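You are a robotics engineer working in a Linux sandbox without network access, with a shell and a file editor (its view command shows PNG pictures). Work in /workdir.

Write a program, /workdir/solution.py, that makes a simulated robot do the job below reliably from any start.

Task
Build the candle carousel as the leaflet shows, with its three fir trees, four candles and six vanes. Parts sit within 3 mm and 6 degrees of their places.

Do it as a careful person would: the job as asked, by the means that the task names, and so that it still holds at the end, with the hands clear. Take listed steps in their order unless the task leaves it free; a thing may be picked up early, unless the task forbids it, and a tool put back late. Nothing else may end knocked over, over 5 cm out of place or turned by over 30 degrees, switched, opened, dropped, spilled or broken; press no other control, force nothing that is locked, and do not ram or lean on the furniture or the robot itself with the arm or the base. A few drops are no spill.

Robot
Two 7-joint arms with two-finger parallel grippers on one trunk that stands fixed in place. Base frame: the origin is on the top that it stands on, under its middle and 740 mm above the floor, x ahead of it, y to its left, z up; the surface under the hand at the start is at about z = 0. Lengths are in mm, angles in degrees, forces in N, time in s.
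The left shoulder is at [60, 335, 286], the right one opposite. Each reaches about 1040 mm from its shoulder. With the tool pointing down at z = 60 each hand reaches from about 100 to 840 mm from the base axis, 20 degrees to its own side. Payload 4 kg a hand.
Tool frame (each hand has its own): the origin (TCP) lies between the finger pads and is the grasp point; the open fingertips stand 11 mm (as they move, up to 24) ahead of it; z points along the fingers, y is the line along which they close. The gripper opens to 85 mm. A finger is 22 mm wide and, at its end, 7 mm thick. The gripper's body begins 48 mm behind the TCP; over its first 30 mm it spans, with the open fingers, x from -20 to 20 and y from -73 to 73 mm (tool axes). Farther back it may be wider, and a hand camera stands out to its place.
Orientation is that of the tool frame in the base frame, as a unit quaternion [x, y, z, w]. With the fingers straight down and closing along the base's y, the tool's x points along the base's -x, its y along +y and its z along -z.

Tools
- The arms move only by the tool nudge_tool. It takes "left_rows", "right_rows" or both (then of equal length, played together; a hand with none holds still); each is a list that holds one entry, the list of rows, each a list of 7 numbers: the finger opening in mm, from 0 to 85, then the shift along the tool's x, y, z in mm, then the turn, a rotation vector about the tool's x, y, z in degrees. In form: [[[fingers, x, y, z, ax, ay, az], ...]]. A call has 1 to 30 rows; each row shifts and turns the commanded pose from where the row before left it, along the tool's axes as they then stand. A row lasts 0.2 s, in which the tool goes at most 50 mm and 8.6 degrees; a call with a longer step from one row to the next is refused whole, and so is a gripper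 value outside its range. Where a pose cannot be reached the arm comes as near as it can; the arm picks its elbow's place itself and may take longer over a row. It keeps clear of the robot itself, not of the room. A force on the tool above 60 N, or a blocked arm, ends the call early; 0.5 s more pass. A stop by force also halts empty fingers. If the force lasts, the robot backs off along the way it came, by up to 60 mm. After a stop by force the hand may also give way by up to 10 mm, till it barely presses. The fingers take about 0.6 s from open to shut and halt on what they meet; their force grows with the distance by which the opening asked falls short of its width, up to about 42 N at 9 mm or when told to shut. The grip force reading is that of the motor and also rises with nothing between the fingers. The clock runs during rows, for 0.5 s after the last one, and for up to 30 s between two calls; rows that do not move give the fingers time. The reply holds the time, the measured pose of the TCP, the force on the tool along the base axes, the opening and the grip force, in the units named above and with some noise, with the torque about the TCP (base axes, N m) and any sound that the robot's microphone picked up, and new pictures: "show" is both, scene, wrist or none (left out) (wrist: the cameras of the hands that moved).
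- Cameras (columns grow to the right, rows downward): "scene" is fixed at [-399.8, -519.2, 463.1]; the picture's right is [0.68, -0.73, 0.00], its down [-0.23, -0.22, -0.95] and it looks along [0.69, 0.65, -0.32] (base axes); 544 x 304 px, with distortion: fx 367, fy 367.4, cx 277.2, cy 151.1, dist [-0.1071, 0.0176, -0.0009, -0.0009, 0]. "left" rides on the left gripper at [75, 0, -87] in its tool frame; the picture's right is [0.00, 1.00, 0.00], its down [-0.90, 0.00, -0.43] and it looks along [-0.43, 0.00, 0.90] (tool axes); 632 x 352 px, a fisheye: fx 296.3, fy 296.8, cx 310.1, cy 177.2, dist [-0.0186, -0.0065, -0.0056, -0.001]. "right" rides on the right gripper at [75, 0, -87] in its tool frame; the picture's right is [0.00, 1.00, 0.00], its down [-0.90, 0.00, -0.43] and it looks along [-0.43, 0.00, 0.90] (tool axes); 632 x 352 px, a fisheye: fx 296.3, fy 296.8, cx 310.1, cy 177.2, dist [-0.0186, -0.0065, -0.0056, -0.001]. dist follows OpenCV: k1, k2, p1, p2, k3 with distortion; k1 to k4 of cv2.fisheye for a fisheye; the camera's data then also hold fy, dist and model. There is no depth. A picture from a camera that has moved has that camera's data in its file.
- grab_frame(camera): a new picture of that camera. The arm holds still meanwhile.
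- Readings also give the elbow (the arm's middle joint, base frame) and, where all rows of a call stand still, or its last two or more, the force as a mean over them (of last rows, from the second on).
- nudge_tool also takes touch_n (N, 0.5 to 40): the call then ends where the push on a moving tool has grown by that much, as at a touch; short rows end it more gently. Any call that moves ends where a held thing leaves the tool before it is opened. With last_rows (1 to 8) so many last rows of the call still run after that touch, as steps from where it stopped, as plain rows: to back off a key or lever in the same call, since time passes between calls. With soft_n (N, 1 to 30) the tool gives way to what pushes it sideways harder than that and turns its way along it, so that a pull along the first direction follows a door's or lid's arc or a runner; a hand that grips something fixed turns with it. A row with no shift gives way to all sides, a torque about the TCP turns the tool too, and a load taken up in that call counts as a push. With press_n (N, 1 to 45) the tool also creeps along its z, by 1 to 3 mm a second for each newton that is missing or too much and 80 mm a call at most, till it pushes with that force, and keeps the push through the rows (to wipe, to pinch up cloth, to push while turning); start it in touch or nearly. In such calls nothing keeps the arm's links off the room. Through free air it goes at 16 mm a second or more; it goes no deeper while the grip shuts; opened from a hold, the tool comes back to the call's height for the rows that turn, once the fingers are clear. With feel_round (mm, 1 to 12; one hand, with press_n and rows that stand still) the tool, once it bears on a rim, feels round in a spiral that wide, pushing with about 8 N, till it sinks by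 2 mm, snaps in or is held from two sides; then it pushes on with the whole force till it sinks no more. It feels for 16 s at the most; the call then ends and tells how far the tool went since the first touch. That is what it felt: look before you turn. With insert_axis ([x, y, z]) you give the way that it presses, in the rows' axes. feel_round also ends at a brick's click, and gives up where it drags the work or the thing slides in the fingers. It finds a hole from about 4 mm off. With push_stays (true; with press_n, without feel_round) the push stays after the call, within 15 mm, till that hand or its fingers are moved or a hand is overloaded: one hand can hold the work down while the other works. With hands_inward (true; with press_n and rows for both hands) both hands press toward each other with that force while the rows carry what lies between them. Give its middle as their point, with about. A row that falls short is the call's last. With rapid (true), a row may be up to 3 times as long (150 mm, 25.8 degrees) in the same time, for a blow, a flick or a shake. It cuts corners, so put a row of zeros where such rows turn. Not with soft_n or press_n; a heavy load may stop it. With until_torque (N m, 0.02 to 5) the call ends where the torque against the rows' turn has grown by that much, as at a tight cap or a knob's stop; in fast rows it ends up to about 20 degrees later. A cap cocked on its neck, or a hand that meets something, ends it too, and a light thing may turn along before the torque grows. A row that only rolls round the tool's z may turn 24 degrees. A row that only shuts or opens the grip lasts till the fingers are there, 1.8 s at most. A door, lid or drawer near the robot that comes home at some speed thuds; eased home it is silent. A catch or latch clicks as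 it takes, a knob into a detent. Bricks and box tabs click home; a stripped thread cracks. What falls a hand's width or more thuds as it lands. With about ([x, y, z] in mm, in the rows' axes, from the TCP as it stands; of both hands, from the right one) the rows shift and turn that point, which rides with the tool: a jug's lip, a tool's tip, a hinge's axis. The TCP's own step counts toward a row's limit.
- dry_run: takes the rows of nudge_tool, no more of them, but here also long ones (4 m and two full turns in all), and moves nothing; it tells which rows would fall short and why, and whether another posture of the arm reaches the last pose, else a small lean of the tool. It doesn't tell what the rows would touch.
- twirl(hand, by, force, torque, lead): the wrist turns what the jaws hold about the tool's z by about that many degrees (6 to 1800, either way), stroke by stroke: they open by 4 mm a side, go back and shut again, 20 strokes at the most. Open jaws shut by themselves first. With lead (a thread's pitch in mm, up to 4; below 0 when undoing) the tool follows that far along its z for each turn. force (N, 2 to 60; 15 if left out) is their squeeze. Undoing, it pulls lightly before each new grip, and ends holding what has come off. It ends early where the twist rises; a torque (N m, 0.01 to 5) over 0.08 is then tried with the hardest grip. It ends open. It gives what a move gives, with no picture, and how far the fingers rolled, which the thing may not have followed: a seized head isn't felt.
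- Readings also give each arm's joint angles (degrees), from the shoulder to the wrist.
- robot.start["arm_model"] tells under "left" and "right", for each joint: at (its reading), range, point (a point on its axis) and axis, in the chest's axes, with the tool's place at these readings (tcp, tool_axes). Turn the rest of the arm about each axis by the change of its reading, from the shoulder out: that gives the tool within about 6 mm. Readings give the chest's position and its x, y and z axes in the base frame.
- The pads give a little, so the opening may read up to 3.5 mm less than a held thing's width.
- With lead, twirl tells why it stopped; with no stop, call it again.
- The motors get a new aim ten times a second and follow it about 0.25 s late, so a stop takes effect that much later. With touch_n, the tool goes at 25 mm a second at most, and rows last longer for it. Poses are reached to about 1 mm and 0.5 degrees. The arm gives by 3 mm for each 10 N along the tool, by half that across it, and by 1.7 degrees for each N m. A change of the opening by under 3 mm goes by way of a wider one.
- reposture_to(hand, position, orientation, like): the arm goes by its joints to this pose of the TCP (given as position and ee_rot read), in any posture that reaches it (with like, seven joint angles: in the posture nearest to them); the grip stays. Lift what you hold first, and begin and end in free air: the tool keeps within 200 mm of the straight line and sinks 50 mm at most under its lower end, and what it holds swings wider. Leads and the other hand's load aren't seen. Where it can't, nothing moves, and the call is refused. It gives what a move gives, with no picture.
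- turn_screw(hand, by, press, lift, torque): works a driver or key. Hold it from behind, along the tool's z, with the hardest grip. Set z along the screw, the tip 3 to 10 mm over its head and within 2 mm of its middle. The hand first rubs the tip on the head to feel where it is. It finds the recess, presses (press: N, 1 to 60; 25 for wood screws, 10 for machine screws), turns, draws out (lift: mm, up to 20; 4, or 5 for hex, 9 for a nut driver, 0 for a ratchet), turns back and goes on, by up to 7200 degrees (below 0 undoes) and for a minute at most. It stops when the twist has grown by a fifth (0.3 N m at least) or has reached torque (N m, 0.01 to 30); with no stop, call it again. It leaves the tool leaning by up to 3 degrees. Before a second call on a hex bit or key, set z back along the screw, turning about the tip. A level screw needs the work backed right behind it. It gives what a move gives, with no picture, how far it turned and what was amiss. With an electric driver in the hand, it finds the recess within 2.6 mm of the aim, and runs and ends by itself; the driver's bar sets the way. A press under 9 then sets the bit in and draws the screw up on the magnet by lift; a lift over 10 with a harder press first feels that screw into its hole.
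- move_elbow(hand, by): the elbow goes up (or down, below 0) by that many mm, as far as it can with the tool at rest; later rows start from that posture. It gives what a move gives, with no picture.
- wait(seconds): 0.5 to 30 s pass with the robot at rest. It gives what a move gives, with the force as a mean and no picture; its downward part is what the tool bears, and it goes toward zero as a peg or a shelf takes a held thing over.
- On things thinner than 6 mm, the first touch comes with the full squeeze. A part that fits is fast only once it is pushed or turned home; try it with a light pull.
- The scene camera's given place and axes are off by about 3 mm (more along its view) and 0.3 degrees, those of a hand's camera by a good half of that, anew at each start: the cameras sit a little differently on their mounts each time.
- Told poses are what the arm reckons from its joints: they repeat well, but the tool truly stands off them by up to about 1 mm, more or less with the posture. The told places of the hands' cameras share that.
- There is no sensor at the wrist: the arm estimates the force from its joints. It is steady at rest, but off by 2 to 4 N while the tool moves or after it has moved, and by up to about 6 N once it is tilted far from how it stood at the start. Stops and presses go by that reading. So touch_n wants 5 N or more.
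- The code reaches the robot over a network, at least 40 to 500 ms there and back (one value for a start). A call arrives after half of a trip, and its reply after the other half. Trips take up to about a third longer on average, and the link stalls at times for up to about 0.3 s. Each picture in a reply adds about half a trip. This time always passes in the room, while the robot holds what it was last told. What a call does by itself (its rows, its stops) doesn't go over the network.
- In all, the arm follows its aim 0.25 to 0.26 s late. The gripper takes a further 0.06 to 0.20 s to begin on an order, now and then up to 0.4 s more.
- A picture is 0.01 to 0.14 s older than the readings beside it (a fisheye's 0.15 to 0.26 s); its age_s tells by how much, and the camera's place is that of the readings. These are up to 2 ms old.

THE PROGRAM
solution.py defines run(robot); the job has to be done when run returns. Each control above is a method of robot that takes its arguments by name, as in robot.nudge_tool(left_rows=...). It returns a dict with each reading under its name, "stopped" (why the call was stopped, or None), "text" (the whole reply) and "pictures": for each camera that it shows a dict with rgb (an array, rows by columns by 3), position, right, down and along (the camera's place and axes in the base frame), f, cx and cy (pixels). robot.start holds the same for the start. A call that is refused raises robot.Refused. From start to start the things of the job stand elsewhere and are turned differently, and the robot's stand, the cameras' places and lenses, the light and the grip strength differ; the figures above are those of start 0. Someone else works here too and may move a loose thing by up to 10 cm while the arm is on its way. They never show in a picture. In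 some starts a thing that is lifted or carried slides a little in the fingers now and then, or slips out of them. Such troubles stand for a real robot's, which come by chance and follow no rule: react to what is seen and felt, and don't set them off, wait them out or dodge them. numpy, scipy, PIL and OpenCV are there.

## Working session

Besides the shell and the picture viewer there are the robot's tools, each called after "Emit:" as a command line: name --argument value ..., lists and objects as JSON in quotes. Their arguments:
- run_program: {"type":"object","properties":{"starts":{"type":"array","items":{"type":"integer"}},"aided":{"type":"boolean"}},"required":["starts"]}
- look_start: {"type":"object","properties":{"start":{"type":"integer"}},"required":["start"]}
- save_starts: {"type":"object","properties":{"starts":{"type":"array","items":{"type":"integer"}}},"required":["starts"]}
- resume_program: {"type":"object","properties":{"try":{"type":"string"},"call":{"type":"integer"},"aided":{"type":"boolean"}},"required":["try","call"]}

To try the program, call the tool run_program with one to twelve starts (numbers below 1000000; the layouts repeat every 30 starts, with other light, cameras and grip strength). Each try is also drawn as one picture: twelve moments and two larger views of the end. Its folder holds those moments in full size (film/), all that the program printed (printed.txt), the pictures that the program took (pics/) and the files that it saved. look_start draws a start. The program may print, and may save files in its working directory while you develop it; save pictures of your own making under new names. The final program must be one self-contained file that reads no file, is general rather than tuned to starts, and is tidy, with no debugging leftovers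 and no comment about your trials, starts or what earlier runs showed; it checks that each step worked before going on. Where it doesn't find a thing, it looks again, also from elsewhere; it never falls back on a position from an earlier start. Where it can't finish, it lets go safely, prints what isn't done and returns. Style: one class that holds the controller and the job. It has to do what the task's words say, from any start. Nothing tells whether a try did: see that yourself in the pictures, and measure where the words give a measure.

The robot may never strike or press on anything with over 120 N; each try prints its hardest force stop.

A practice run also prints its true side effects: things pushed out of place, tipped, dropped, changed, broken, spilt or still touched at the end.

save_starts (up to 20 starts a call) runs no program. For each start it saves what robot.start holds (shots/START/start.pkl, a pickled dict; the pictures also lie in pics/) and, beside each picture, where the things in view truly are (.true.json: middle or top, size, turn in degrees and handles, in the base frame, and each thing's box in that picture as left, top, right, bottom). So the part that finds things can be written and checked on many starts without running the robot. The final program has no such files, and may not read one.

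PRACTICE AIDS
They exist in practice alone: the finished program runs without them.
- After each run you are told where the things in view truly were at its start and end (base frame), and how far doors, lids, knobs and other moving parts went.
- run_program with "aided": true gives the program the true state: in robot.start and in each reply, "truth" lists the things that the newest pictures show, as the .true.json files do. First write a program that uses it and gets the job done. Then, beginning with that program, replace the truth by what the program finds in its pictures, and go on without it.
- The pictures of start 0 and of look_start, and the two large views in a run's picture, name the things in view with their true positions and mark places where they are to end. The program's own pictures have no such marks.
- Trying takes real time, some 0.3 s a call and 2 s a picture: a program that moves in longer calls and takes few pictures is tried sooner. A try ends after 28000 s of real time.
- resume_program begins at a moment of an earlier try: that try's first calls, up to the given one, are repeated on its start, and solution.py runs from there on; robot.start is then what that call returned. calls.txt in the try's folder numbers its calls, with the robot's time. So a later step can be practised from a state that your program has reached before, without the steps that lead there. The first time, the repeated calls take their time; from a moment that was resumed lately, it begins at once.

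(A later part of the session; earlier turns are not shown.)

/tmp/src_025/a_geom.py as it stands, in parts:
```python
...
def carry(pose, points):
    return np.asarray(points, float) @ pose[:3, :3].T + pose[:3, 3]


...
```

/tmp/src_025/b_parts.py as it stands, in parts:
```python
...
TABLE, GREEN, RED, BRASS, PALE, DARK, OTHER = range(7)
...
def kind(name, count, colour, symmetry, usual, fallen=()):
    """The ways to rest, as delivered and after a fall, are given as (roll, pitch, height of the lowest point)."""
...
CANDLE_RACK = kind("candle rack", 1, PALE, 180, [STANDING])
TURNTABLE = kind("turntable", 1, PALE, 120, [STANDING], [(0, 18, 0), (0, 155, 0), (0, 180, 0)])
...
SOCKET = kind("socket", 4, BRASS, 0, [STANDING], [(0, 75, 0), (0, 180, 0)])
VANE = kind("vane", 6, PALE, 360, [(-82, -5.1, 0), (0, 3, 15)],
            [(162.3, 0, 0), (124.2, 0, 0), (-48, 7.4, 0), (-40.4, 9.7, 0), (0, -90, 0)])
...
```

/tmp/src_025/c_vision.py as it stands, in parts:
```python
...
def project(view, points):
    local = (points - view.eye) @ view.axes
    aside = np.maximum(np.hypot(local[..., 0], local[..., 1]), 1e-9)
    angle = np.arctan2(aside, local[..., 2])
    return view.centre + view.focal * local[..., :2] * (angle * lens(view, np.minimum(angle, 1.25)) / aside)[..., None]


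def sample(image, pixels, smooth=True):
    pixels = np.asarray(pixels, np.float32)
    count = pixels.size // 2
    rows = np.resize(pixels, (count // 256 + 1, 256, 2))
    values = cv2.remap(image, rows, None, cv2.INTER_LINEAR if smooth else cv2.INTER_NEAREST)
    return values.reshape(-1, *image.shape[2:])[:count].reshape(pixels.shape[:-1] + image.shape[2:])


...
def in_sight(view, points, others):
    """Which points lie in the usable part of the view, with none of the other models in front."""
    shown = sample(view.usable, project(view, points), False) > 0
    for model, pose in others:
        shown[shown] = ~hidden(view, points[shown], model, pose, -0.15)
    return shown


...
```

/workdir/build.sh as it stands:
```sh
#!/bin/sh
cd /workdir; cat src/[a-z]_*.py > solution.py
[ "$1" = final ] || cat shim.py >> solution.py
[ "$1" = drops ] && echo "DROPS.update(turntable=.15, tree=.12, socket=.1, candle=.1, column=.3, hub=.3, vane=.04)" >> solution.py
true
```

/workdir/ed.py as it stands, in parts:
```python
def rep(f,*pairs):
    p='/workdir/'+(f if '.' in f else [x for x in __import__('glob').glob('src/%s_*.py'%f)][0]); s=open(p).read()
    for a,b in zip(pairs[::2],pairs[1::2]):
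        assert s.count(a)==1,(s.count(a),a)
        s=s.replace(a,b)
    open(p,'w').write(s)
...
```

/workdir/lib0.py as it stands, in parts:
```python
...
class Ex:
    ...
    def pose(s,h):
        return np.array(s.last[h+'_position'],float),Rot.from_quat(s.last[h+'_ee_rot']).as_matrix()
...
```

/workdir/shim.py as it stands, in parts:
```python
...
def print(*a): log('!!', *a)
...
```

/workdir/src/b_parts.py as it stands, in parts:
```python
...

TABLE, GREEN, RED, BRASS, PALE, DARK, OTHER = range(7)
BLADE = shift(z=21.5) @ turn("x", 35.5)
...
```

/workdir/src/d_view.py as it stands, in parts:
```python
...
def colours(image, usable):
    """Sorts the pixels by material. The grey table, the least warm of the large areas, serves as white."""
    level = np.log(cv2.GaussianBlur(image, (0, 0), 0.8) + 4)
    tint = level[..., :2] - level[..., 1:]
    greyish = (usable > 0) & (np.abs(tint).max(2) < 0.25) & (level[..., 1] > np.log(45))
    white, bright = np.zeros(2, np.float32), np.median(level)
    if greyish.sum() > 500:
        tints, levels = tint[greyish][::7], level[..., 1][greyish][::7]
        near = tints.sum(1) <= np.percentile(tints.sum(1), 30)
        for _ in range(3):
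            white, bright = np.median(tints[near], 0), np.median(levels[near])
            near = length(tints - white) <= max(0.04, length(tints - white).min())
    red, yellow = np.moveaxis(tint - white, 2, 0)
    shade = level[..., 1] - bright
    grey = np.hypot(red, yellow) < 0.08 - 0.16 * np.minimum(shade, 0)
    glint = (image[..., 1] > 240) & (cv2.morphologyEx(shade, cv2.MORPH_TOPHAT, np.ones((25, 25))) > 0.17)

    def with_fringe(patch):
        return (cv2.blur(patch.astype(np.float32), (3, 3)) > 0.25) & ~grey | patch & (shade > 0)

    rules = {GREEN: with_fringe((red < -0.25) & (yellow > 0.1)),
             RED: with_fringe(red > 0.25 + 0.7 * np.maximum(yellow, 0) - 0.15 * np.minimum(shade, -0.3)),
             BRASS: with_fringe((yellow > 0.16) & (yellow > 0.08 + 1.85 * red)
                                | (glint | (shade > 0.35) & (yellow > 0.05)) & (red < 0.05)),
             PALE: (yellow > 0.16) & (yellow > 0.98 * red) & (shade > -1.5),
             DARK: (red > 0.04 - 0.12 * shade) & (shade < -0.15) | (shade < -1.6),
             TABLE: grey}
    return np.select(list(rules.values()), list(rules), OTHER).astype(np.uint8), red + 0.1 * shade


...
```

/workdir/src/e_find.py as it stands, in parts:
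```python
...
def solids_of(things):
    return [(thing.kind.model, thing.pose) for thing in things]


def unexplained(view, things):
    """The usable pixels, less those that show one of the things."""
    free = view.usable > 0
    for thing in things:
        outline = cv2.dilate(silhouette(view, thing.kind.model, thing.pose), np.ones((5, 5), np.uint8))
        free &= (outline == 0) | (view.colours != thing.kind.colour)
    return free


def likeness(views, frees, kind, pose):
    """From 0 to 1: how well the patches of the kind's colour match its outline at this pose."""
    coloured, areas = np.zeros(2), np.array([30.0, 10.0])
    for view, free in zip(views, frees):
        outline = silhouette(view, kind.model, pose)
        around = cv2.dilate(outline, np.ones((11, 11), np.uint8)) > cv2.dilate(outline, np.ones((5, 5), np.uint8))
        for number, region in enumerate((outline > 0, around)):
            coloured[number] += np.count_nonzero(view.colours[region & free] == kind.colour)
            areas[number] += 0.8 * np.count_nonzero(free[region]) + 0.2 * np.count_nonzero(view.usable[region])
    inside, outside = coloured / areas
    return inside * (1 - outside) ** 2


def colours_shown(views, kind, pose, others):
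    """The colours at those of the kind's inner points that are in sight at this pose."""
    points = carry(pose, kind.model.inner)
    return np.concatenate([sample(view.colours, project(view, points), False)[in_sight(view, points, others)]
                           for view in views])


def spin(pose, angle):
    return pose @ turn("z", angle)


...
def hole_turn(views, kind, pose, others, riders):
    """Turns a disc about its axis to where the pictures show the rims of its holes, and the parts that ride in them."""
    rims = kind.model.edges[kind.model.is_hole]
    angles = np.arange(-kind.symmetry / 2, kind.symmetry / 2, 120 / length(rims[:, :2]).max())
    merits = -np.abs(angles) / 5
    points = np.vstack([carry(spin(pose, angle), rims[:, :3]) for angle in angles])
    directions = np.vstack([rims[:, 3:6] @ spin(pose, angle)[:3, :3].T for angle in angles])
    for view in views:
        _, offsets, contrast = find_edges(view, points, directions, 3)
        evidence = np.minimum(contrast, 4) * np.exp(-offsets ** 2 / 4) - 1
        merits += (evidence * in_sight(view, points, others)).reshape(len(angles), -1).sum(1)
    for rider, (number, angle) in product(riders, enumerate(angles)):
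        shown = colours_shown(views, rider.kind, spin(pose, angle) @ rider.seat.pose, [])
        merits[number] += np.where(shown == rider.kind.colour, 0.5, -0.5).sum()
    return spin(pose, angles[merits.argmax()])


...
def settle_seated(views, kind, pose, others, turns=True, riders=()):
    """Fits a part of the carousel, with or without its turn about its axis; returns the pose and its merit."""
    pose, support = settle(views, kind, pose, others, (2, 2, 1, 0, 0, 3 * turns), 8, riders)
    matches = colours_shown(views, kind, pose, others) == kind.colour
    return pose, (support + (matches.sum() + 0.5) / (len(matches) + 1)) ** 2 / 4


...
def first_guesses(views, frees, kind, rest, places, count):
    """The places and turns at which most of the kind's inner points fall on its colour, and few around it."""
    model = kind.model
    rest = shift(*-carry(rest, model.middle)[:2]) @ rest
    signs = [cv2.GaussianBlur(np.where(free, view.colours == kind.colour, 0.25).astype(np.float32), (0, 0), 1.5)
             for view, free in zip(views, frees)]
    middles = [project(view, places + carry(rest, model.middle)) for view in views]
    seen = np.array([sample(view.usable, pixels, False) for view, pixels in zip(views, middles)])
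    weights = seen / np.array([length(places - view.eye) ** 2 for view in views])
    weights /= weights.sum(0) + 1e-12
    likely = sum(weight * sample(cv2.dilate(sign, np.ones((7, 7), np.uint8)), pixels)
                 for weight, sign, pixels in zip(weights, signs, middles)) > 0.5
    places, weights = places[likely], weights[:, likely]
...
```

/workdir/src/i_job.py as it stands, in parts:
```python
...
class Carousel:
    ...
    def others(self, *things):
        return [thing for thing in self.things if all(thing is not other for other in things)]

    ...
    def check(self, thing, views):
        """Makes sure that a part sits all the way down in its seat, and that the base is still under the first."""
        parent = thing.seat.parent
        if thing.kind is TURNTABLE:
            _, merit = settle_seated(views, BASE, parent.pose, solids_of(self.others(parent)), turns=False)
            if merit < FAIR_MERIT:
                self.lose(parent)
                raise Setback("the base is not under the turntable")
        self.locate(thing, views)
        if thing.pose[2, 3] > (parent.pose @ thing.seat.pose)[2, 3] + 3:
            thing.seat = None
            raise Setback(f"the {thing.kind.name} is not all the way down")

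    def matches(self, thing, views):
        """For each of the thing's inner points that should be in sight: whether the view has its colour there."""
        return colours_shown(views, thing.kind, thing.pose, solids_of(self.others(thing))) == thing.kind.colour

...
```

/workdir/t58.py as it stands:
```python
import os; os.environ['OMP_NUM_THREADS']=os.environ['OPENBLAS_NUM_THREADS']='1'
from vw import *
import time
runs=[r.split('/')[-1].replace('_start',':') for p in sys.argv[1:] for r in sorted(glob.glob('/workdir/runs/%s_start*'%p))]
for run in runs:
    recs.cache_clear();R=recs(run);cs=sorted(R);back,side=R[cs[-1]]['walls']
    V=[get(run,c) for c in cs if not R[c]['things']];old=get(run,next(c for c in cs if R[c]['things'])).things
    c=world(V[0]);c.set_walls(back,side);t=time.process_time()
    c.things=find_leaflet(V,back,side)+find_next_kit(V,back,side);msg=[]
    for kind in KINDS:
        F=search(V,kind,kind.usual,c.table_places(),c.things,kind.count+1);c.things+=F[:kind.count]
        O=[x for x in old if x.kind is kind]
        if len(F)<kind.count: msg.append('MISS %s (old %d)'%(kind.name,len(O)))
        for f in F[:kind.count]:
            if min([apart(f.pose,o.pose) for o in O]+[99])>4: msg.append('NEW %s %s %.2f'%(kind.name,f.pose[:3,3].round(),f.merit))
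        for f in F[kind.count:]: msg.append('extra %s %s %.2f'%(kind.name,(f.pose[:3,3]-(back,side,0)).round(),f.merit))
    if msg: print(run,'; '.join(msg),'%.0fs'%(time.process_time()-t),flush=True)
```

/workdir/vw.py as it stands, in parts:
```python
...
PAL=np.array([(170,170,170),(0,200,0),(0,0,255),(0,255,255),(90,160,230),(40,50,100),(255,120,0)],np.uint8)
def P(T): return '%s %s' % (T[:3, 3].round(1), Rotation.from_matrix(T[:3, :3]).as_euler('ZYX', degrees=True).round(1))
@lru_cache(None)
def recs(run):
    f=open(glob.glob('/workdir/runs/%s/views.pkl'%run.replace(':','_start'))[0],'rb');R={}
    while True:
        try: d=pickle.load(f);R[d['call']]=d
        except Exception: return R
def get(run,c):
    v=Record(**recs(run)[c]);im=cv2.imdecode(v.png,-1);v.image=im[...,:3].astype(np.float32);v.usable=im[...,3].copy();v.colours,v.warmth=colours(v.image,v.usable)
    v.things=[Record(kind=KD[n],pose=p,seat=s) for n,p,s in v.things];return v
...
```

```bash
cd /workdir && cp -r src /tmp/src_026a && cat > e1.py <<'EOF'
from ed import *
rep('b','TABLE, GREEN, RED, BRASS, PALE, DARK, OTHER = range(7)','TABLE, GREEN, RED, BRASS, PALE, DARK, OTHER = (1 << bit for bit in range(7))')
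rep('d','''    """Sorts the pixels by material. The grey table, the least warm of the large areas, serves as white."""
''','''    """Sorts the pixels by material. The grey table, the least warm of the large areas, serves as white.

    Where the picture is too bright to tell pale wood from brass, a pixel counts for both.
    """
''','''             BRASS: with_fringe(''','''             BRASS | PALE: (image[..., 0] > 247) & (yellow > 0.09) & (yellow < 0.45) & (red < 0.6 * yellow),
             BRASS: with_fringe(''')
rep('e','(view.colours != thing.kind.colour)','(view.colours & thing.kind.colour == 0)',
'view.colours[region & free] == kind.colour)','view.colours[region & free] & kind.colour)',
'''def colours_shown(views, kind, pose, others):
    """The colours at those of the kind's inner points that are in sight at this pose."""
    points = carry(pose, kind.model.inner)
    return np.concatenate([sample(view.colours, project(view, points), False)[in_sight(view, points, others)]
                           for view in views])
''','''def colour_matches(views, kind, pose, others):
    """For each of the kind's inner points that is in sight at this pose: whether the view has its colour there."""
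    points = carry(pose, kind.model.inner)
    shown = [sample(view.colours, project(view, points), False)[in_sight(view, points, others)] for view in views]
    return np.concatenate(shown) & kind.colour > 0
''','''        shown = colours_shown(views, rider.kind, spin(pose, angle) @ rider.seat.pose, [])
        merits[number] += np.where(shown == rider.kind.colour, 0.5, -0.5).sum()
''','''        matches = colour_matches(views, rider.kind, spin(pose, angle) @ rider.seat.pose, [])
        merits[number] += (matches - 0.5).sum()
''','colours_shown(views, kind, pose, others) == kind.colour','colour_matches(views, kind, pose, others)',
'np.where(free, view.colours == kind.colour, 0.25)','np.where(free, view.colours & kind.colour > 0, 0.25)')
rep('i','''        """For each of the thing's inner points that should be in sight: whether the view has its colour there."""
        return colours_shown(views, thing.kind, thing.pose, solids_of(self.others(thing))) == thing.kind.colour''','''        return colour_matches(views, thing.kind, thing.pose, solids_of(self.others(thing)))''')
rep('vw.py','def P(T)','_p=np.zeros((128,3),np.uint8);_p[1<<np.arange(7)]=PAL;_p[24]=(255,0,255);PAL=_p\ndef P(T)')
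EOF
python3 e1.py; cat > t63.py <<'EOF'
from vw import *
import vw,collections
src=open('/tmp/src_025/d_view.py').read()
ns=dict(vars(vw));exec(src,ns);col0=ns['colours']
S=collections.defaultdict(list);extra=[];N=collections.defaultdict(list)
for d in sorted(glob.glob('runs/02[235]_start*')+glob.glob('runs/01[567]_start*')):
    run=d[5:].replace('_start',':');R=recs(run);cs=sorted(R)
    try: first=[c for c in cs if R[c]['things']][0];things=get(run,first).things
    except KeyError: continue
    views=[get(run,c) for c in cs if c<first]
    for mode in (1,0):
        if not mode:
            for v in views: v.colours,_=col0(v.image,v.usable)
        for i,t in enumerate(things):
            if t.kind in (SOCKET,VANE,TURNTABLE,CANDLE_RACK):
                fr=[unexplained(v,[o for o in things if o is not t and o.kind.colour==t.kind.colour]) for v in views]
                S[t.kind.name,mode].append(likeness(views,fr,t.kind,t.pose));N[t.kind.name,mode].append(run)
    recs.cache_clear()
for k in sorted(S): print(k,len(S[k]),np.percentile(S[k],[0,2,5,20,50]).round(2),N[k][np.argmin(S[k])])
for k in ('socket','vane','turntable'): print(k,np.sort(np.array(S[k,1])-S[k,0])[[0,1,2,-3,-2,-1]])
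EOF
python3 t63.py; python3 vw.py 025:206 -l 10 13 27; python3 - <<'EOF'
import subprocess,re
s=open('/workdir/t58.py').read().replace("runs=[r.split","runs=['025:206'] or [r.split")
exec(s)
EOF
```

```text
('candle rack', 0) 71 [0.63 0.66 0.72 0.73 0.74] 025:239
('candle rack', 1) 71 [0.63 0.66 0.72 0.73 0.74] 025:239
('socket', 0) 287 [0.34 0.46 0.51 0.68 0.85] 015:89
('socket', 1) 287 [0.34 0.46 0.51 0.7  0.85] 015:89
('turntable', 0) 72 [0.48 0.94 0.96 0.96 0.97] 025:206
('turntable', 1) 72 [0.95 0.96 0.96 0.96 0.97] 025:206
('vane', 0) 431 [0.7  0.84 0.86 0.89 0.91] 023:188
('vane', 1) 431 [0.7  0.84 0.86 0.89 0.92] 023:188
socket [0.   0.   0.   0.13 0.23 0.29]
vane [0.   0.   0.   0.   0.   0.02]
turntable [0.   0.   0.   0.   0.04 0.47]
025:206 NEW candle rack [320. 305.  -0.] 0.61; NEW vane [124. 632.   4.] 0.63 26s
```

View /workdir/v/a.png

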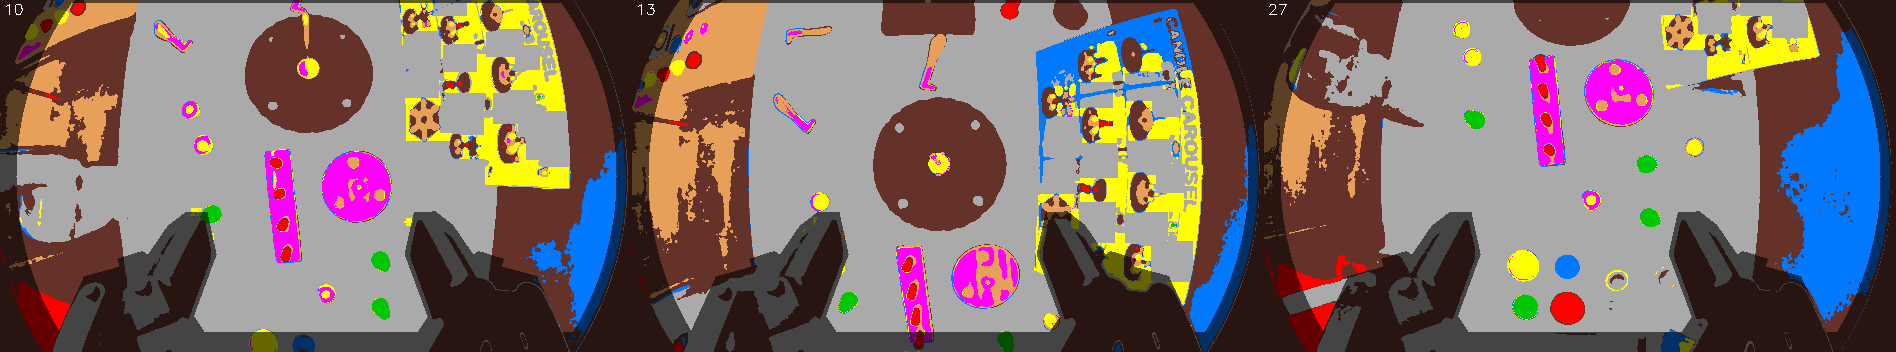

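```bash
cd /workdir && ./build.sh && cp -r src /tmp/src_028
```

```text
(no output)
```

Emit:
run_program --starts '[1002,1015,1021,1033,1047,1058,1066,1073,1089,1094,1115,1127]'

```text
start 1002: the program ran to its end; ended at 1751 s after 760 calls; force stops 0; side effects: none; picture: runs/028_start1002/film.png
truly, at the start (base frame, mm): carousel base middle [398.0, -50.0, 112.0], turned -97.0 degrees; carousel turntable middle [469.0, -280.0, 17.0], turned -90.0 degrees; wooden fir tree middle [606.0, -309.0, 35.0], turned -17.0 degrees; wooden fir tree middle [243.0, -350.0, 35.0], turned -166.0 degrees; wooden fir tree middle [589.0, -424.0, 35.0], turned -127.0 degrees; brass candle socket middle [129.0, -168.0, 15.0], turned 76.0 degrees; small red candle middle [355.0, -226.0, 47.0], turned -95.0 degrees; brass candle socket middle [430.0, -511.0, 15.0], turned 139.0 degrees; small red candle middle [351.0, -276.0, 47.0], turned -95.0 degrees; brass candle socket middle [476.0, -443.0, 15.0], turned 7.0 degrees; small red candle middle [346.0, -326.0, 47.0], turned -95.0 degrees; brass candle socket middle [489.0, -391.0, 15.0], turned -61.0 degrees; small red candle middle [341.0, -376.0, 47.0], turned -95.0 degrees; turned column middle [705.0, 247.0, 55.0], turned -130.0 degrees; fan hub middle [495.0, 161.0, 21.0], turned -91.0 degrees; fan vane middle [151.0, 242.0, 11.0], turned -13.0 degrees
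truly, at the end (base frame, mm): carousel base middle [398.0, -50.0, 112.0], turned -97.0 degrees; carousel turntable middle [469.0, -280.0, 17.0], turned -90.0 degrees; wooden fir tree middle [606.0, -309.0, 35.0], turned -17.0 degrees; wooden fir tree middle [243.0, -350.0, 35.0], turned -166.0 degrees; wooden fir tree middle [589.0, -424.0, 35.0], turned -127.0 degrees; small red candle middle [355.0, -226.0, 47.0], turned -95.0 degrees; brass candle socket middle [430.0, -511.0, 15.0], turned 139.0 degrees; small red candle middle [351.0, -276.0, 47.0], turned -95.0 degrees; brass candle socket middle [476.0, -443.0, 15.0], turned 7.0 degrees; small red candle middle [346.0, -326.0, 47.0], turned -95.0 degrees; brass candle socket middle [489.0, -391.0, 15.0], turned -61.0 degrees; small red candle middle [341.0, -376.0, 47.0], turned -95.0 degrees; turned column middle [705.0, 247.0, 55.0], turned -130.0 degrees; fan hub middle [495.0, 161.0, 21.0], turned -91.0 degrees; fan vane middle [151.0, 242.0, 11.0], turned -13.0 degrees; fan vane middle [526.0, 339.0, 11.0], turned 50.0 degrees

start 1015: the program ran to its end; ended at 1524 s after 703 calls; force stops 0; side effects: none; picture: runs/028_start1015/film.png
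truly, at the start (base frame, mm): carousel base middle [383.0, 33.0, 112.0], turned -92.0 degrees; carousel turntable middle [445.0, -212.0, 17.0], turned 102.0 degrees; wooden fir tree middle [589.0, -300.0, 35.0], turned 87.0 degrees; wooden fir tree middle [574.0, -243.0, 35.0], turned 159.0 degrees; wooden fir tree middle [410.0, -334.0, 35.0], turned -169.0 degrees; brass candle socket middle [159.0, 100.0, 15.0], turned -1.0 degrees; small red candle middle [281.0, -157.0, 47.0], turned -94.0 degrees; brass candle socket middle [173.0, 26.0, 15.0], turned -35.0 degrees; small red candle middle [278.0, -207.0, 47.0], turned -94.0 degrees; brass candle socket middle [181.0, -37.0, 15.0], turned 38.0 degrees; small red candle middle [275.0, -256.0, 47.0], turned -94.0 degrees; brass candle socket middle [697.0, -339.0, 15.0], turned -69.0 degrees; small red candle middle [272.0, -306.0, 47.0], turned -94.0 degrees; turned column middle [651.0, 311.0, 55.0], turned -104.0 degrees; fan hub middle [479.0, 220.0, 21.0], turned -169.0 degrees; fan vane middle [325.0, 512.0, 11.0], turned 94.0 degrees
truly, at the end (base frame, mm): carousel base middle [383.0, 33.0, 112.0], turned -92.0 degrees; carousel turntable middle [383.0, 34.0, 49.0], turned 179.0 degrees; wooden fir tree middle [405.0, 71.0, 71.0], turned -126.0 degrees; wooden fir tree middle [403.0, -4.0, 71.0], turned 6.0 degrees; wooden fir tree middle [339.0, 34.0, 71.0], turned -49.0 degrees; brass candle socket middle [320.0, 101.0, 31.0], turned 49.0 degrees; small red candle middle [315.0, -28.0, 63.0], turned -66.0 degrees; brass candle socket middle [446.0, -33.0, 31.0], turned 172.0 degrees; small red candle middle [445.0, -33.0, 63.0], turned -96.0 degrees; brass candle socket middle [451.0, 97.0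, 31.0], turned 91.0 degrees; small red candle middle [319.0, 101.0, 63.0], turned -96.0 degrees; brass candle socket middle [315.0, -29.0, 31.0], turned -9.0 degrees; small red candle middle [451.0, 97.0, 63.0], turned -125.0 degrees; turned column middle [383.0, 33.0, 121.0], turned -159.0 degrees; fan hub middle [383.0, 33.0, 197.0], turned 177.0 degrees; fan vane middle [306.0, 38.0, 198.0], turned 177.0 degrees

start 1021: the program ran to its end; ended at 1391 s after 696 calls; force stops 0; side effects: none; picture: runs/028_start1021/film.png
truly, at the start (base frame, mm): carousel base middle [379.0, 22.0, 112.0], turned -93.0 degrees; carousel turntable middle [439.0, -194.0, 17.0], turned -97.0 degrees; wooden fir tree middle [409.0, -330.0, 35.0], turned 135.0 degrees; wooden fir tree middle [488.0, -320.0, 35.0], turned -69.0 degrees; wooden fir tree middle [430.0, -414.0, 35.0], turned 109.0 degrees; brass candle socket middle [222.0, -387.0, 15.0], turned 166.0 degrees; small red candle middle [275.0, -166.0, 47.0], turned -86.0 degrees; brass candle socket middle [620.0, -201.0, 15.0], turned -57.0 degrees; small red candle middle [278.0, -216.0, 47.0], turned -86.0 degrees; brass candle socket middle [218.0, -12.0, 15.0], turned 1.0 degrees; small red candle middle [281.0, -266.0, 47.0], turned -86.0 degrees; brass candle socket middle [635.0, -300.0, 15.0], turned -172.0 degrees; small red candle middle [284.0, -316.0, 47.0], turned -86.0 degrees; turned column middle [465.0, 353.0, 55.0], turned 78.0 degrees; fan hub middle [472.0, 224.0, 21.0], turned 83.0 degrees; fan vane middle [181.0, 393.0, 11.0], turned 78.0 degrees
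truly, at the end (base frame, mm): carousel base middle [379.0, 22.0, 112.0], turned -93.0 degrees; carousel turntable middle [379.0, 22.0, 49.0], turned -2.0 degrees; wooden fir tree middle [422.0, 20.0, 71.0], turned 102.0 degrees; wooden fir tree middle [359.0, 60.0, 71.0], turned 48.0 degrees; wooden fir tree middle [356.0, -15.0, 71.0], turned -134.0 degrees; brass candle socket middle [442.0, -46.0, 31.0], turned 133.0 degrees; small red candle middle [442.0, -46.0, 63.0], turned -119.0 degrees; brass candle socket middle [448.0, 84.0, 31.0], turned 31.0 degrees; small red candle middle [311.0, -40.0, 63.0], turned 1.0 degrees; brass candle socket middle [311.0, -41.0, 31.0], turned 29.0 degrees; small red candle middle [317.0, 90.0, 63.0], turned -59.0 degrees; brass candle socket middle [317.0, 90.0, 31.0], turned 35.0 degrees; small red candle middle [447.0, 84.0, 63.0], turned 1.0 degrees; turned column middle [379.0, 22.0, 121.0], turned 4.0 degrees; fan hub middle [379.0, 22.0, 197.0], turned 87.0 degrees; fan vane middle [376.0, -56.0, 198.0], turned -93.0 degrees

start 1033: the program ran to its end; ended at 1664 s after 725 calls; force stops 0; side effects: none; picture: runs/028_start1033/film.png
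truly, at the start (base frame, mm): carousel base middle [363.0, 44.0, 112.0], turned -87.0 degrees; carousel turntable middle [464.0, -162.0, 17.0], turned -92.0 degrees; wooden fir tree middle [354.0, -243.0, 35.0], turned 164.0 degrees; wooden fir tree middle [409.0, -324.0, 35.0], turned -124.0 degrees; wooden fir tree middle [605.0, -227.0, 35.0], turned -113.0 degrees; brass candle socket middle [277.0, -405.0, 15.0], turned 140.0 degrees; small red candle middle [286.0, -119.0, 47.0], turned -88.0 degrees; brass candle socket middle [485.0, -374.0, 15.0], turned -95.0 degrees; small red candle middle [288.0, -169.0, 47.0], turned -88.0 degrees; brass candle socket middle [364.0, -159.0, 15.0], turned 178.0 degrees; small red candle middle [290.0, -219.0, 47.0], turned -88.0 degrees; brass candle socket middle [208.0, -100.0, 15.0], turned 158.0 degrees; small red candle middle [292.0, -269.0, 47.0], turned -88.0 degrees; turned column middle [472.0, 391.0, 55.0], turned 81.0 degrees; fan hub middle [498.0, 289.0, 21.0], turned -88.0 degrees; fan vane middle [184.0, 71.0, 11.0], turned -90.0 degrees
truly, at the end (base frame, mm): carousel base middle [362.0, 44.0, 112.0], turned -87.0 degrees; carousel turntable middle [362.0, 44.0, 49.0], turned 4.0 degrees; wooden fir tree middle [405.0, 47.0, 71.0], turned 137.0 degrees; wooden fir tree middle [338.0, 80.0, 71.0], turned 0.0 degrees; wooden fir tree middle [343.0, 5.0, 71.0], turned -140.0 degrees; brass candle socket middle [293.0, 105.0, 31.0], turned -6.0 degrees; small red candle middle [300.0, -25.0, 63.0], turned -85.0 degrees; brass candle socket middle [300.0, -25.0, 31.0], turned 28.0 degrees; small red candle middle [430.0, -17.0, 63.0], turned -115.0 degrees; brass candle socket middle [424.0,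 112.0, 31.0], turned -126.0 degrees; small red candle middle [294.0, 105.0, 63.0], turned -25.0 degrees; brass candle socket middle [430.0, -17.0, 31.0], turned 131.0 degrees; small red candle middle [424.0, 113.0, 63.0], turned -55.0 degrees; turned column middle [362.0, 44.0, 121.0], turned -6.0 degrees; fan hub middle [363.0, 44.0, 197.0], turned -89.0 degrees; fan vane middle [296.0, 4.0, 198.0], turned -149.0 degrees

start 1047: the program ran to its end; ended at 1306 s after 705 calls; force stops 0; side effects: none; picture: runs/028_start1047/film.png
truly, at the start (base frame, mm): carousel base middle [398.0, 188.0, 112.0], turned -96.0 degrees; carousel turntable middle [390.0, -53.0, 17.0], turned -94.0 degrees; wooden fir tree middle [553.0, -180.0, 35.0], turned -116.0 degrees; wooden fir tree middle [368.0, -172.0, 35.0], turned -6.0 degrees; wooden fir tree middle [198.0, -229.0, 35.0], turned -6.0 degrees; brass candle socket middle [106.0, -71.0, 15.0], turned 52.0 degrees; small red candle middle [257.0, -1.0, 47.0], turned -85.0 degrees; brass candle socket middle [446.0, -187.0, 15.0], turned 164.0 degrees; small red candle middle [261.0, -51.0, 47.0], turned -85.0 degrees; brass candle socket middle [92.0, -234.0, 15.0], turned 19.0 degrees; small red candle middle [265.0, -101.0, 47.0], turned -85.0 degrees; brass candle socket middle [463.0, -274.0, 15.0], turned -143.0 degrees; small red candle middle [270.0, -150.0, 47.0], turned -85.0 degrees; turned column middle [348.0, 512.0, 55.0], turned -75.0 degrees; fan hub middle [629.0, 463.0, 21.0], turned 48.0 degrees; fan vane middle [137.0, 205.0, 11.0], turned 108.0 degrees
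truly, at the end (base frame, mm): carousel base middle [398.0, 188.0, 112.0], turned -96.0 degrees; carousel turntable middle [398.0, 188.0, 49.0], turned -67.0 degrees; wooden fir tree middle [424.0, 223.0, 71.0], turned -154.0 degrees; wooden fir tree middle [414.0, 149.0, 71.0], turned -164.0 degrees; wooden fir tree middle [355.0, 193.0, 71.0], turned 138.0 degrees; brass candle socket middle [469.0, 247.0, 31.0], turned 76.0 degrees; small red candle middle [457.0, 117.0, 63.0], turned -30.0 degrees; brass candle socket middle [326.0, 129.0, 31.0], turned 91.0 degrees; small red candle middle [327.0, 129.0, 63.0], turned -91.0 degrees; brass candle socket middle [457.0, 117.0, 31.0], turned -108.0 degrees; small red candle middle [470.0, 247.0, 63.0], turned 29.0 degrees; brass candle socket middle [339.0, 260.0, 31.0], turned -151.0 degrees; small red candle middle [339.0, 260.0, 63.0], turned -1.0 degrees; turned column middle [398.0, 188.0, 121.0], turned -111.0 degrees; fan hub middle [398.0, 188.0, 197.0], turned -6.0 degrees; fan vane middle [352.0, 126.0, 198.0], turned -126.0 degrees

start 1058: the program ran to its end; ended at 1601 s after 749 calls; force stops 0; side effects: none; picture: runs/028_start1058/film.png
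truly, at the start (base frame, mm): carousel base middle [376.0, -47.0, 112.0], turned -97.0 degrees; carousel turntable middle [427.0, -307.0, 17.0], turned 86.0 degrees; wooden fir tree middle [361.0, -488.0, 35.0], turned 41.0 degrees; wooden fir tree middle [616.0, -386.0, 35.0], turned 49.0 degrees; wooden fir tree middle [629.0, -452.0, 35.0], turned -171.0 degrees; brass candle socket middle [178.0, -175.0, 15.0], turned -73.0 degrees; small red candle middle [267.0, -270.0, 47.0], turned -85.0 degrees; brass candle socket middle [584.0, -323.0, 15.0], turned 126.0 degrees; small red candle middle [271.0, -320.0, 47.0], turned -85.0 degrees; brass candle socket middle [223.0, -487.0, 15.0], turned 118.0 degrees; small red candle middle [275.0, -370.0, 47.0], turned -85.0 degrees; brass candle socket middle [445.0, -424.0, 15.0], turned 72.0 degrees; small red candle middle [279.0, -419.0, 47.0], turned -85.0 degrees; turned column middle [659.0, 280.0, 55.0], turned 47.0 degrees; fan hub middle [494.0, 190.0, 21.0], turned -97.0 degrees; fan vane middle [172.0, 280.0, 11.0], turned -135.0 degrees
truly, at the end (base frame, mm): carousel base middle [376.0, -47.0, 112.0], turned -97.0 degrees; carousel turntable middle [375.0, -46.0, 49.0], turned 172.0 degrees; wooden fir tree middle [402.0, -12.0, 71.0], turned 62.0 degrees; wooden fir tree middle [332.0, -41.0, 71.0], turned 151.0 degrees; brass candle socket middle [449.0, 10.0, 31.0], turned -20.0 degrees; small red candle middle [433.0, -120.0, 63.0], turned 177.0 degrees; brass candle socket middle [304.0, -103.0, 31.0], turned -122.0 degrees; small red candle middle [304.0, -103.0, 63.0], turned -92.0 degrees; small red candle middle [450.0, 10.0, 63.0], turned -92.0 degrees; brass candle socket middle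 [319.0, 27.0, 31.0], turned -134.0 degrees; small red candle middle [319.0, 27.0, 63.0], turned 57.0 degrees; turned column middle [376.0, -47.0, 121.0], turned 14.0 degrees; fan hub middle [376.0, -47.0, 197.0], turned -98.0 degrees; fan vane middle [387.0, 30.0, 198.0], turned 82.0 degrees; fan vane middle [365.0, -124.0, 198.0], turned -98.0 degrees; fan vane middle [437.0, -95.0, 198.0], turned -38.0 degrees

start 1066: the program ran to its end; ended at 1368 s after 654 calls; force stops 0; side effects: none; picture: runs/028_start1066/film.png
truly, at the start (base frame, mm): carousel base middle [250.0, 251.0, 112.0], turned 86.0 degrees; carousel turntable middle [434.0, 31.0, 17.0], turned -112.0 degrees; wooden fir tree middle [501.0, -212.0, 35.0], turned -116.0 degrees; wooden fir tree middle [586.0, -34.0, 35.0], turned -17.0 degrees; wooden fir tree middle [614.0, -120.0, 35.0], turned -48.0 degrees; brass candle socket middle [423.0, 214.0, 15.0], turned 179.0 degrees; small red candle middle [292.0, 30.0, 47.0], turned -82.0 degrees; brass candle socket middle [90.0, 164.0, 15.0], turned -110.0 degrees; small red candle middle [298.0, -20.0, 47.0], turned -82.0 degrees; brass candle socket middle [126.0, -49.0, 15.0], turned -107.0 degrees; small red candle middle [305.0, -69.0, 47.0], turned -82.0 degrees; brass candle socket middle [417.0, -82.0, 15.0], turned -82.0 degrees; small red candle middle [312.0, -119.0, 47.0], turned -82.0 degrees; turned column middle [480.0, 608.0, 55.0], turned -103.0 degrees; fan hub middle [558.0, 600.0, 21.0], turned -5.0 degrees; fan vane middle [596.0, 508.0, 11.0], turned -20.0 degrees
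truly, at the end (base frame, mm): carousel base middle [250.0, 251.0, 112.0], turned 86.0 degrees; carousel turntable middle [250.0, 252.0, 49.0], turned 84.0 degrees; wooden fir tree middle [210.0, 234.0, 71.0], turned 29.0 degrees; wooden fir tree middle [285.0, 227.0, 71.0], turned 97.0 degrees; brass candle socket middle [180.0, 191.0, 31.0], turned 54.0 degrees; small red candle middle [310.0, 181.0, 63.0], turned -56.0 degrees; brass candle socket middle [310.0, 181.0, 31.0], turned -116.0 degrees; small red candle middle [320.0, 312.0, 63.0], turned 4.0 degrees; brass candle socket middle [320.0, 312.0, 31.0], turned -23.0 degrees; small red candle middle [180.0, 191.0, 63.0], turned 34.0 degrees; brass candle socket middle [190.0, 321.0, 31.0], turned -56.0 degrees; small red candle middle [191.0, 321.0, 63.0], turned -86.0 degrees; turned column middle [250.0, 251.0, 121.0], turned 163.0 degrees; fan hub middle [250.0, 251.0, 197.0], turned -95.0 degrees; fan vane middle [313.0, 206.0, 198.0], turned -35.0 degrees; fan vane middle [257.0, 328.0, 198.0], turned 85.0 degrees

start 1073: the program ran to its end; ended at 1650 s after 720 calls; force stops 0; side effects: none; picture: runs/028_start1073/film.png
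truly, at the start (base frame, mm): carousel base middle [401.0, 143.0, 112.0], turned -91.0 degrees; carousel turntable middle [301.0, -85.0, 17.0], turned -84.0 degrees; wooden fir tree middle [493.0, -293.0, 35.0], turned -175.0 degrees; wooden fir tree middle [690.0, -127.0, 35.0], turned 83.0 degrees; wooden fir tree middle [450.0, -157.0, 35.0], turned 166.0 degrees; brass candle socket middle [172.0, -244.0, 15.0], turned 92.0 degrees; small red candle middle [93.0, 65.0, 47.0], turned -56.0 degrees; brass candle socket middle [266.0, -265.0, 15.0], turned -60.0 degrees; small red candle middle [121.0, 24.0, 47.0], turned -56.0 degrees; brass candle socket middle [480.0, -228.0, 15.0], turned 174.0 degrees; small red candle middle [149.0, -18.0, 47.0], turned -56.0 degrees; brass candle socket middle [505.0, -67.0, 15.0], turned -88.0 degrees; small red candle middle [177.0, -59.0, 47.0], turned -56.0 degrees; turned column middle [656.0, 450.0, 55.0], turned 65.0 degrees; fan hub middle [485.0, 369.0, 21.0], turned -85.0 degrees; fan vane middle [214.0, 558.0, 11.0], turned -173.0 degrees
truly, at the end (base frame, mm): carousel base middle [402.0, 144.0, 112.0], turned -91.0 degrees; carousel turntable middle [402.0, 144.0, 49.0], turned -30.0 degrees; wooden fir tree middle [440.0, 122.0, 71.0], turned 34.0 degrees; wooden fir tree middle [402.0, 187.0, 71.0], turned -36.0 degrees; wooden fir tree middle [365.0, 122.0, 71.0], turned -103.0 degrees; brass candle socket middle [466.0, 78.0, 31.0], turned 7.0 degrees; brass candle socket middle [336.0, 79.0, 31.0], turned -120.0 degrees; small red candle middle [466.0, 79.0, 63.0], turned 34.0 degrees; brass candle socket middle [338.0, 210.0, 31.0], turned -34.0 degrees; small red candle middle [337.0, 79.0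, 63.0], turned -27.0 degrees; brass candle socket middle [468.0, 208.0, 31.0], turned -37.0 degrees; small red candle middle [338.0, 210.0, 63.0], turned 3.0 degrees; turned column middle [401.0, 144.0, 121.0], turned 52.0 degrees; fan hub middle [401.0, 144.0, 197.0], turned -92.0 degrees; fan vane middle [333.0, 106.0, 198.0], turned -152.0 degrees; fan vane middle [399.0, 66.0, 198.0], turned -92.0 degrees

start 1089: the program ran to its end; ended at 1354 s after 673 calls; force stops 0; side effects: none; picture: runs/028_start1089/film.png
truly, at the start (base frame, mm): carousel base middle [279.0, 105.0, 112.0], turned 88.0 degrees; carousel turntable middle [469.0, -130.0, 17.0], turned -90.0 degrees; wooden fir tree middle [457.0, 81.0, 35.0], turned 176.0 degrees; wooden fir tree middle [356.0, -372.0, 35.0], turned 4.0 degrees; wooden fir tree middle [237.0, -95.0, 35.0], turned -2.0 degrees; brass candle socket middle [441.0, 211.0, 15.0], turned 90.0 degrees; small red candle middle [311.0, -58.0, 47.0], turned -97.0 degrees; brass candle socket middle [368.0, -112.0, 15.0], turned 85.0 degrees; small red candle middle [305.0, -107.0, 47.0], turned -97.0 degrees; brass candle socket middle [410.0, -306.0, 15.0], turned -35.0 degrees; small red candle middle [299.0, -157.0, 47.0], turned -97.0 degrees; brass candle socket middle [606.0, -192.0, 15.0], turned -90.0 degrees; small red candle middle [294.0, -207.0, 47.0], turned -97.0 degrees; turned column middle [596.0, 447.0, 55.0], turned 28.0 degrees; fan hub middle [474.0, 379.0, 21.0], turned -9.0 degrees; fan vane middle [231.0, 450.0, 11.0], turned 180.0 degrees
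truly, at the end (base frame, mm): carousel base middle [279.0, 105.0, 112.0], turned 88.0 degrees; carousel turntable middle [279.0, 105.0, 49.0], turned 148.0 degrees; wooden fir tree middle [317.0, 125.0, 71.0], turned 175.0 degrees; wooden fir tree middle [242.0, 128.0, 71.0], turned -147.0 degrees; wooden fir tree middle [278.0, 61.0, 71.0], turned -94.0 degrees; brass candle socket middle [342.0, 38.0, 31.0], turned -12.0 degrees; small red candle middle [342.0, 39.0, 63.0], turned -98.0 degrees; brass candle socket middle [212.0, 42.0, 31.0], turned 113.0 degrees; small red candle middle [212.0, 42.0, 63.0], turned -68.0 degrees; brass candle socket middle [346.0, 167.0, 31.0], turned 57.0 degrees; small red candle middle [347.0, 167.0, 63.0], turned -98.0 degrees; brass candle socket middle [216.0, 172.0, 31.0], turned 96.0 degrees; small red candle middle [215.0, 173.0, 63.0], turned -8.0 degrees; turned column middle [279.0, 104.0, 121.0], turned -56.0 degrees; fan hub middle [279.0, 105.0, 197.0], turned -62.0 degrees; fan vane middle [316.0, 36.0, 198.0], turned -62.0 degrees

start 1094: the program ran to its end; ended at 1775 s after 864 calls; force stops 0; side effects: none; picture: runs/028_start1094/film.png
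truly, at the start (base frame, mm): carousel base middle [404.0, 36.0, 112.0], turned 3.0 degrees; carousel turntable middle [469.0, -180.0, 17.0], turned -90.0 degrees; wooden fir tree middle [287.0, -382.0, 35.0], turned -162.0 degrees; wooden fir tree middle [584.0, -254.0, 35.0], turned 12.0 degrees; wooden fir tree middle [319.0, -139.0, 35.0], turned -97.0 degrees; brass candle socket middle [342.0, -274.0, 15.0], turned -34.0 degrees; small red candle middle [237.0, -101.0, 47.0], turned -94.0 degrees; brass candle socket middle [251.0, 31.0, 15.0], turned -161.0 degrees; small red candle middle [233.0, -151.0, 47.0], turned -94.0 degrees; brass candle socket middle [373.0, -422.0, 15.0], turned 5.0 degrees; small red candle middle [230.0, -201.0, 47.0], turned -94.0 degrees; brass candle socket middle [420.0, -302.0, 15.0], turned 51.0 degrees; small red candle middle [226.0, -251.0, 47.0], turned -94.0 degrees; turned column middle [386.0, 199.0, 55.0], turned -163.0 degrees; fan hub middle [659.0, 327.0, 21.0], turned -83.0 degrees; fan vane middle [274.0, 405.0, 29.0], turned 87.0 degrees
truly, at the end (base frame, mm): carousel base middle [404.0, 36.0, 112.0], turned 3.0 degrees; carousel turntable middle [403.0, 36.0, 49.0], turned -28.0 degrees; wooden fir tree middle [402.0, 79.0, 71.0], turned -46.0 degrees; brass candle socket middle [471.0, -26.0, 31.0], turned -61.0 degrees; brass candle socket middle [467.0, 104.0, 31.0], turned -125.0 degrees; small red candle middle [471.0, -25.0, 63.0], turned -91.0 degrees; brass candle socket middle [337.0, 98.0, 31.0], turned -142.0 degrees; brass candle socket middle [341.0, -31.0, 31.0], turned -4.0 degrees; small red candle middle [337.0, 98.0, 63.0], turned -8.0 degrees; fan hub middle [404.0, 36.0, 197.0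], turned -116.0 degrees; fan vane middle [482.0, 41.0, 198.0], turned 4.0 degrees; fan vane middle [439.0, 105.0, 198.0], turned 64.0 degrees; fan vane middle [447.0, -29.0, 198.0], turned -56.0 degrees; fan vane middle [361.0, 100.0, 198.0], turned 124.0 degrees; fan vane middle [370.0, -33.0, 198.0], turned -116.0 degrees; fan vane middle [327.0, 31.0, 198.0], turned -176.0 degrees

start 1115: the program ran to its end; ended at 2219 s after 1179 calls; force stops 0; side effects: none; picture: runs/028_start1115/film.png
truly, at the start (base frame, mm): carousel base middle [394.0, 353.0, 112.0], turned -96.0 degrees; carousel turntable middle [631.0, 18.0, 17.0], turned -154.0 degrees; wooden fir tree middle [347.0, 135.0, 35.0], turned -42.0 degrees; wooden fir tree middle [448.0, 2.0, 35.0], turned -97.0 degrees; wooden fir tree middle [119.0, 43.0, 35.0], turned 88.0 degrees; brass candle socket middle [288.0, -32.0, 15.0], turned 63.0 degrees; small red candle middle [212.0, 256.0, 47.0], turned -116.0 degrees; brass candle socket middle [325.0, 69.0, 15.0], turned -153.0 degrees; small red candle middle [190.0, 211.0, 47.0], turned -116.0 degrees; brass candle socket middle [276.0, 185.0, 15.0], turned -7.0 degrees; small red candle middle [168.0, 166.0, 47.0], turned -116.0 degrees; brass candle socket middle [478.0, -89.0, 15.0], turned 72.0 degrees; small red candle middle [147.0, 121.0, 47.0], turned -116.0 degrees; turned column middle [157.0, 746.0, 55.0], turned 73.0 degrees; fan hub middle [504.0, 560.0, 21.0], turned -90.0 degrees; fan vane middle [189.0, 404.0, 11.0], turned 49.0 degrees
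truly, at the end (base frame, mm): carousel base middle [394.0, 353.0, 112.0], turned -96.0 degrees; carousel turntable middle [394.0, 353.0, 49.0], turned -126.0 degrees; wooden fir tree middle [376.0, 393.0, 71.0], turned 72.0 degrees; wooden fir tree middle [368.0, 318.0, 71.0], turned 107.0 degrees; wooden fir tree middle [436.0, 348.0, 71.0], turned 111.0 degrees; brass candle socket middle [336.0, 425.0, 31.0], turned -146.0 degrees; small red candle middle [323.0, 295.0, 63.0], turned -151.0 degrees; brass candle socket middle [466.0, 411.0, 31.0], turned -44.0 degrees; small red candle middle [452.0, 281.0, 63.0], turned -106.0 degrees; brass candle socket middle [452.0, 281.0, 31.0], turned -11.0 degrees; small red candle middle [467.0, 411.0, 63.0], turned -2.0 degrees; brass candle socket middle [323.0, 295.0, 31.0], turned -179.0 degrees; small red candle middle [336.0, 426.0, 63.0], turned 28.0 degrees; turned column middle [394.0, 353.0, 121.0], turned 68.0 degrees; fan hub middle [394.0, 353.0, 197.0], turned -133.0 degrees; fan vane middle [341.0, 296.0, 198.0], turned -133.0 degrees

start 1127: the program ran to its end; ended at 1502 s after 700 calls; force stops 0; side effects: none; picture: runs/028_start1127/film.png
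truly, at the start (base frame, mm): carousel base middle [393.0, 151.0, 112.0], turned -90.0 degrees; carousel turntable middle [469.0, -80.0, 17.0], turned -90.0 degrees; wooden fir tree middle [589.0, -129.0, 35.0], turned 63.0 degrees; wooden fir tree middle [466.0, -189.0, 35.0], turned 24.0 degrees; wooden fir tree middle [341.0, -276.0, 35.0], turned 70.0 degrees; brass candle socket middle [280.0, -261.0, 15.0], turned 148.0 degrees; small red candle middle [315.0, -50.0, 47.0], turned -75.0 degrees; brass candle socket middle [583.0, -315.0, 15.0], turned -88.0 degrees; small red candle middle [328.0, -99.0, 47.0], turned -75.0 degrees; brass candle socket middle [108.0, -105.0, 15.0], turned -89.0 degrees; small red candle middle [341.0, -147.0, 47.0], turned -75.0 degrees; brass candle socket middle [134.0, 73.0, 15.0], turned -53.0 degrees; small red candle middle [353.0, -195.0, 47.0], turned -75.0 degrees; turned column middle [642.0, 560.0, 55.0], turned -76.0 degrees; fan hub middle [600.0, 456.0, 21.0], turned -170.0 degrees; fan vane middle [166.0, 531.0, 11.0], turned 123.0 degrees
truly, at the end (base frame, mm): carousel base middle [393.0, 151.0, 112.0], turned -90.0 degrees; carousel turntable middle [393.0, 151.0, 49.0], turned -61.0 degrees; wooden fir tree middle [415.0, 188.0, 71.0], turned -89.0 degrees; wooden fir tree middle [350.0, 151.0, 71.0], turned 84.0 degrees; wooden fir tree middle [414.0, 113.0, 71.0], turned -52.0 degrees; brass candle socket middle [328.0, 85.0, 31.0], turned 127.0 degrees; small red candle middle [328.0, 85.0, 63.0], turned -76.0 degrees; brass candle socket middle [328.0, 217.0, 31.0], turned 33.0 degrees; small red candle middle [459.0, 86.0, 63.0], turned -16.0 degrees; brass candle socket middle [459.0, 85.0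, 31.0], turned -116.0 degrees; small red candle middle [459.0, 216.0, 63.0], turned 14.0 degrees; small red candle middle [328.0, 217.0, 63.0], turned 15.0 degrees; turned column middle [393.0, 151.0, 121.0], turned -105.0 degrees; fan hub middle [393.0, 150.0, 197.0], turned 178.0 degrees; fan vane middle [430.0, 82.0, 198.0], turned -62.0 degrees; fan vane middle [352.0, 85.0, 198.0], turned -122.0 degrees
```

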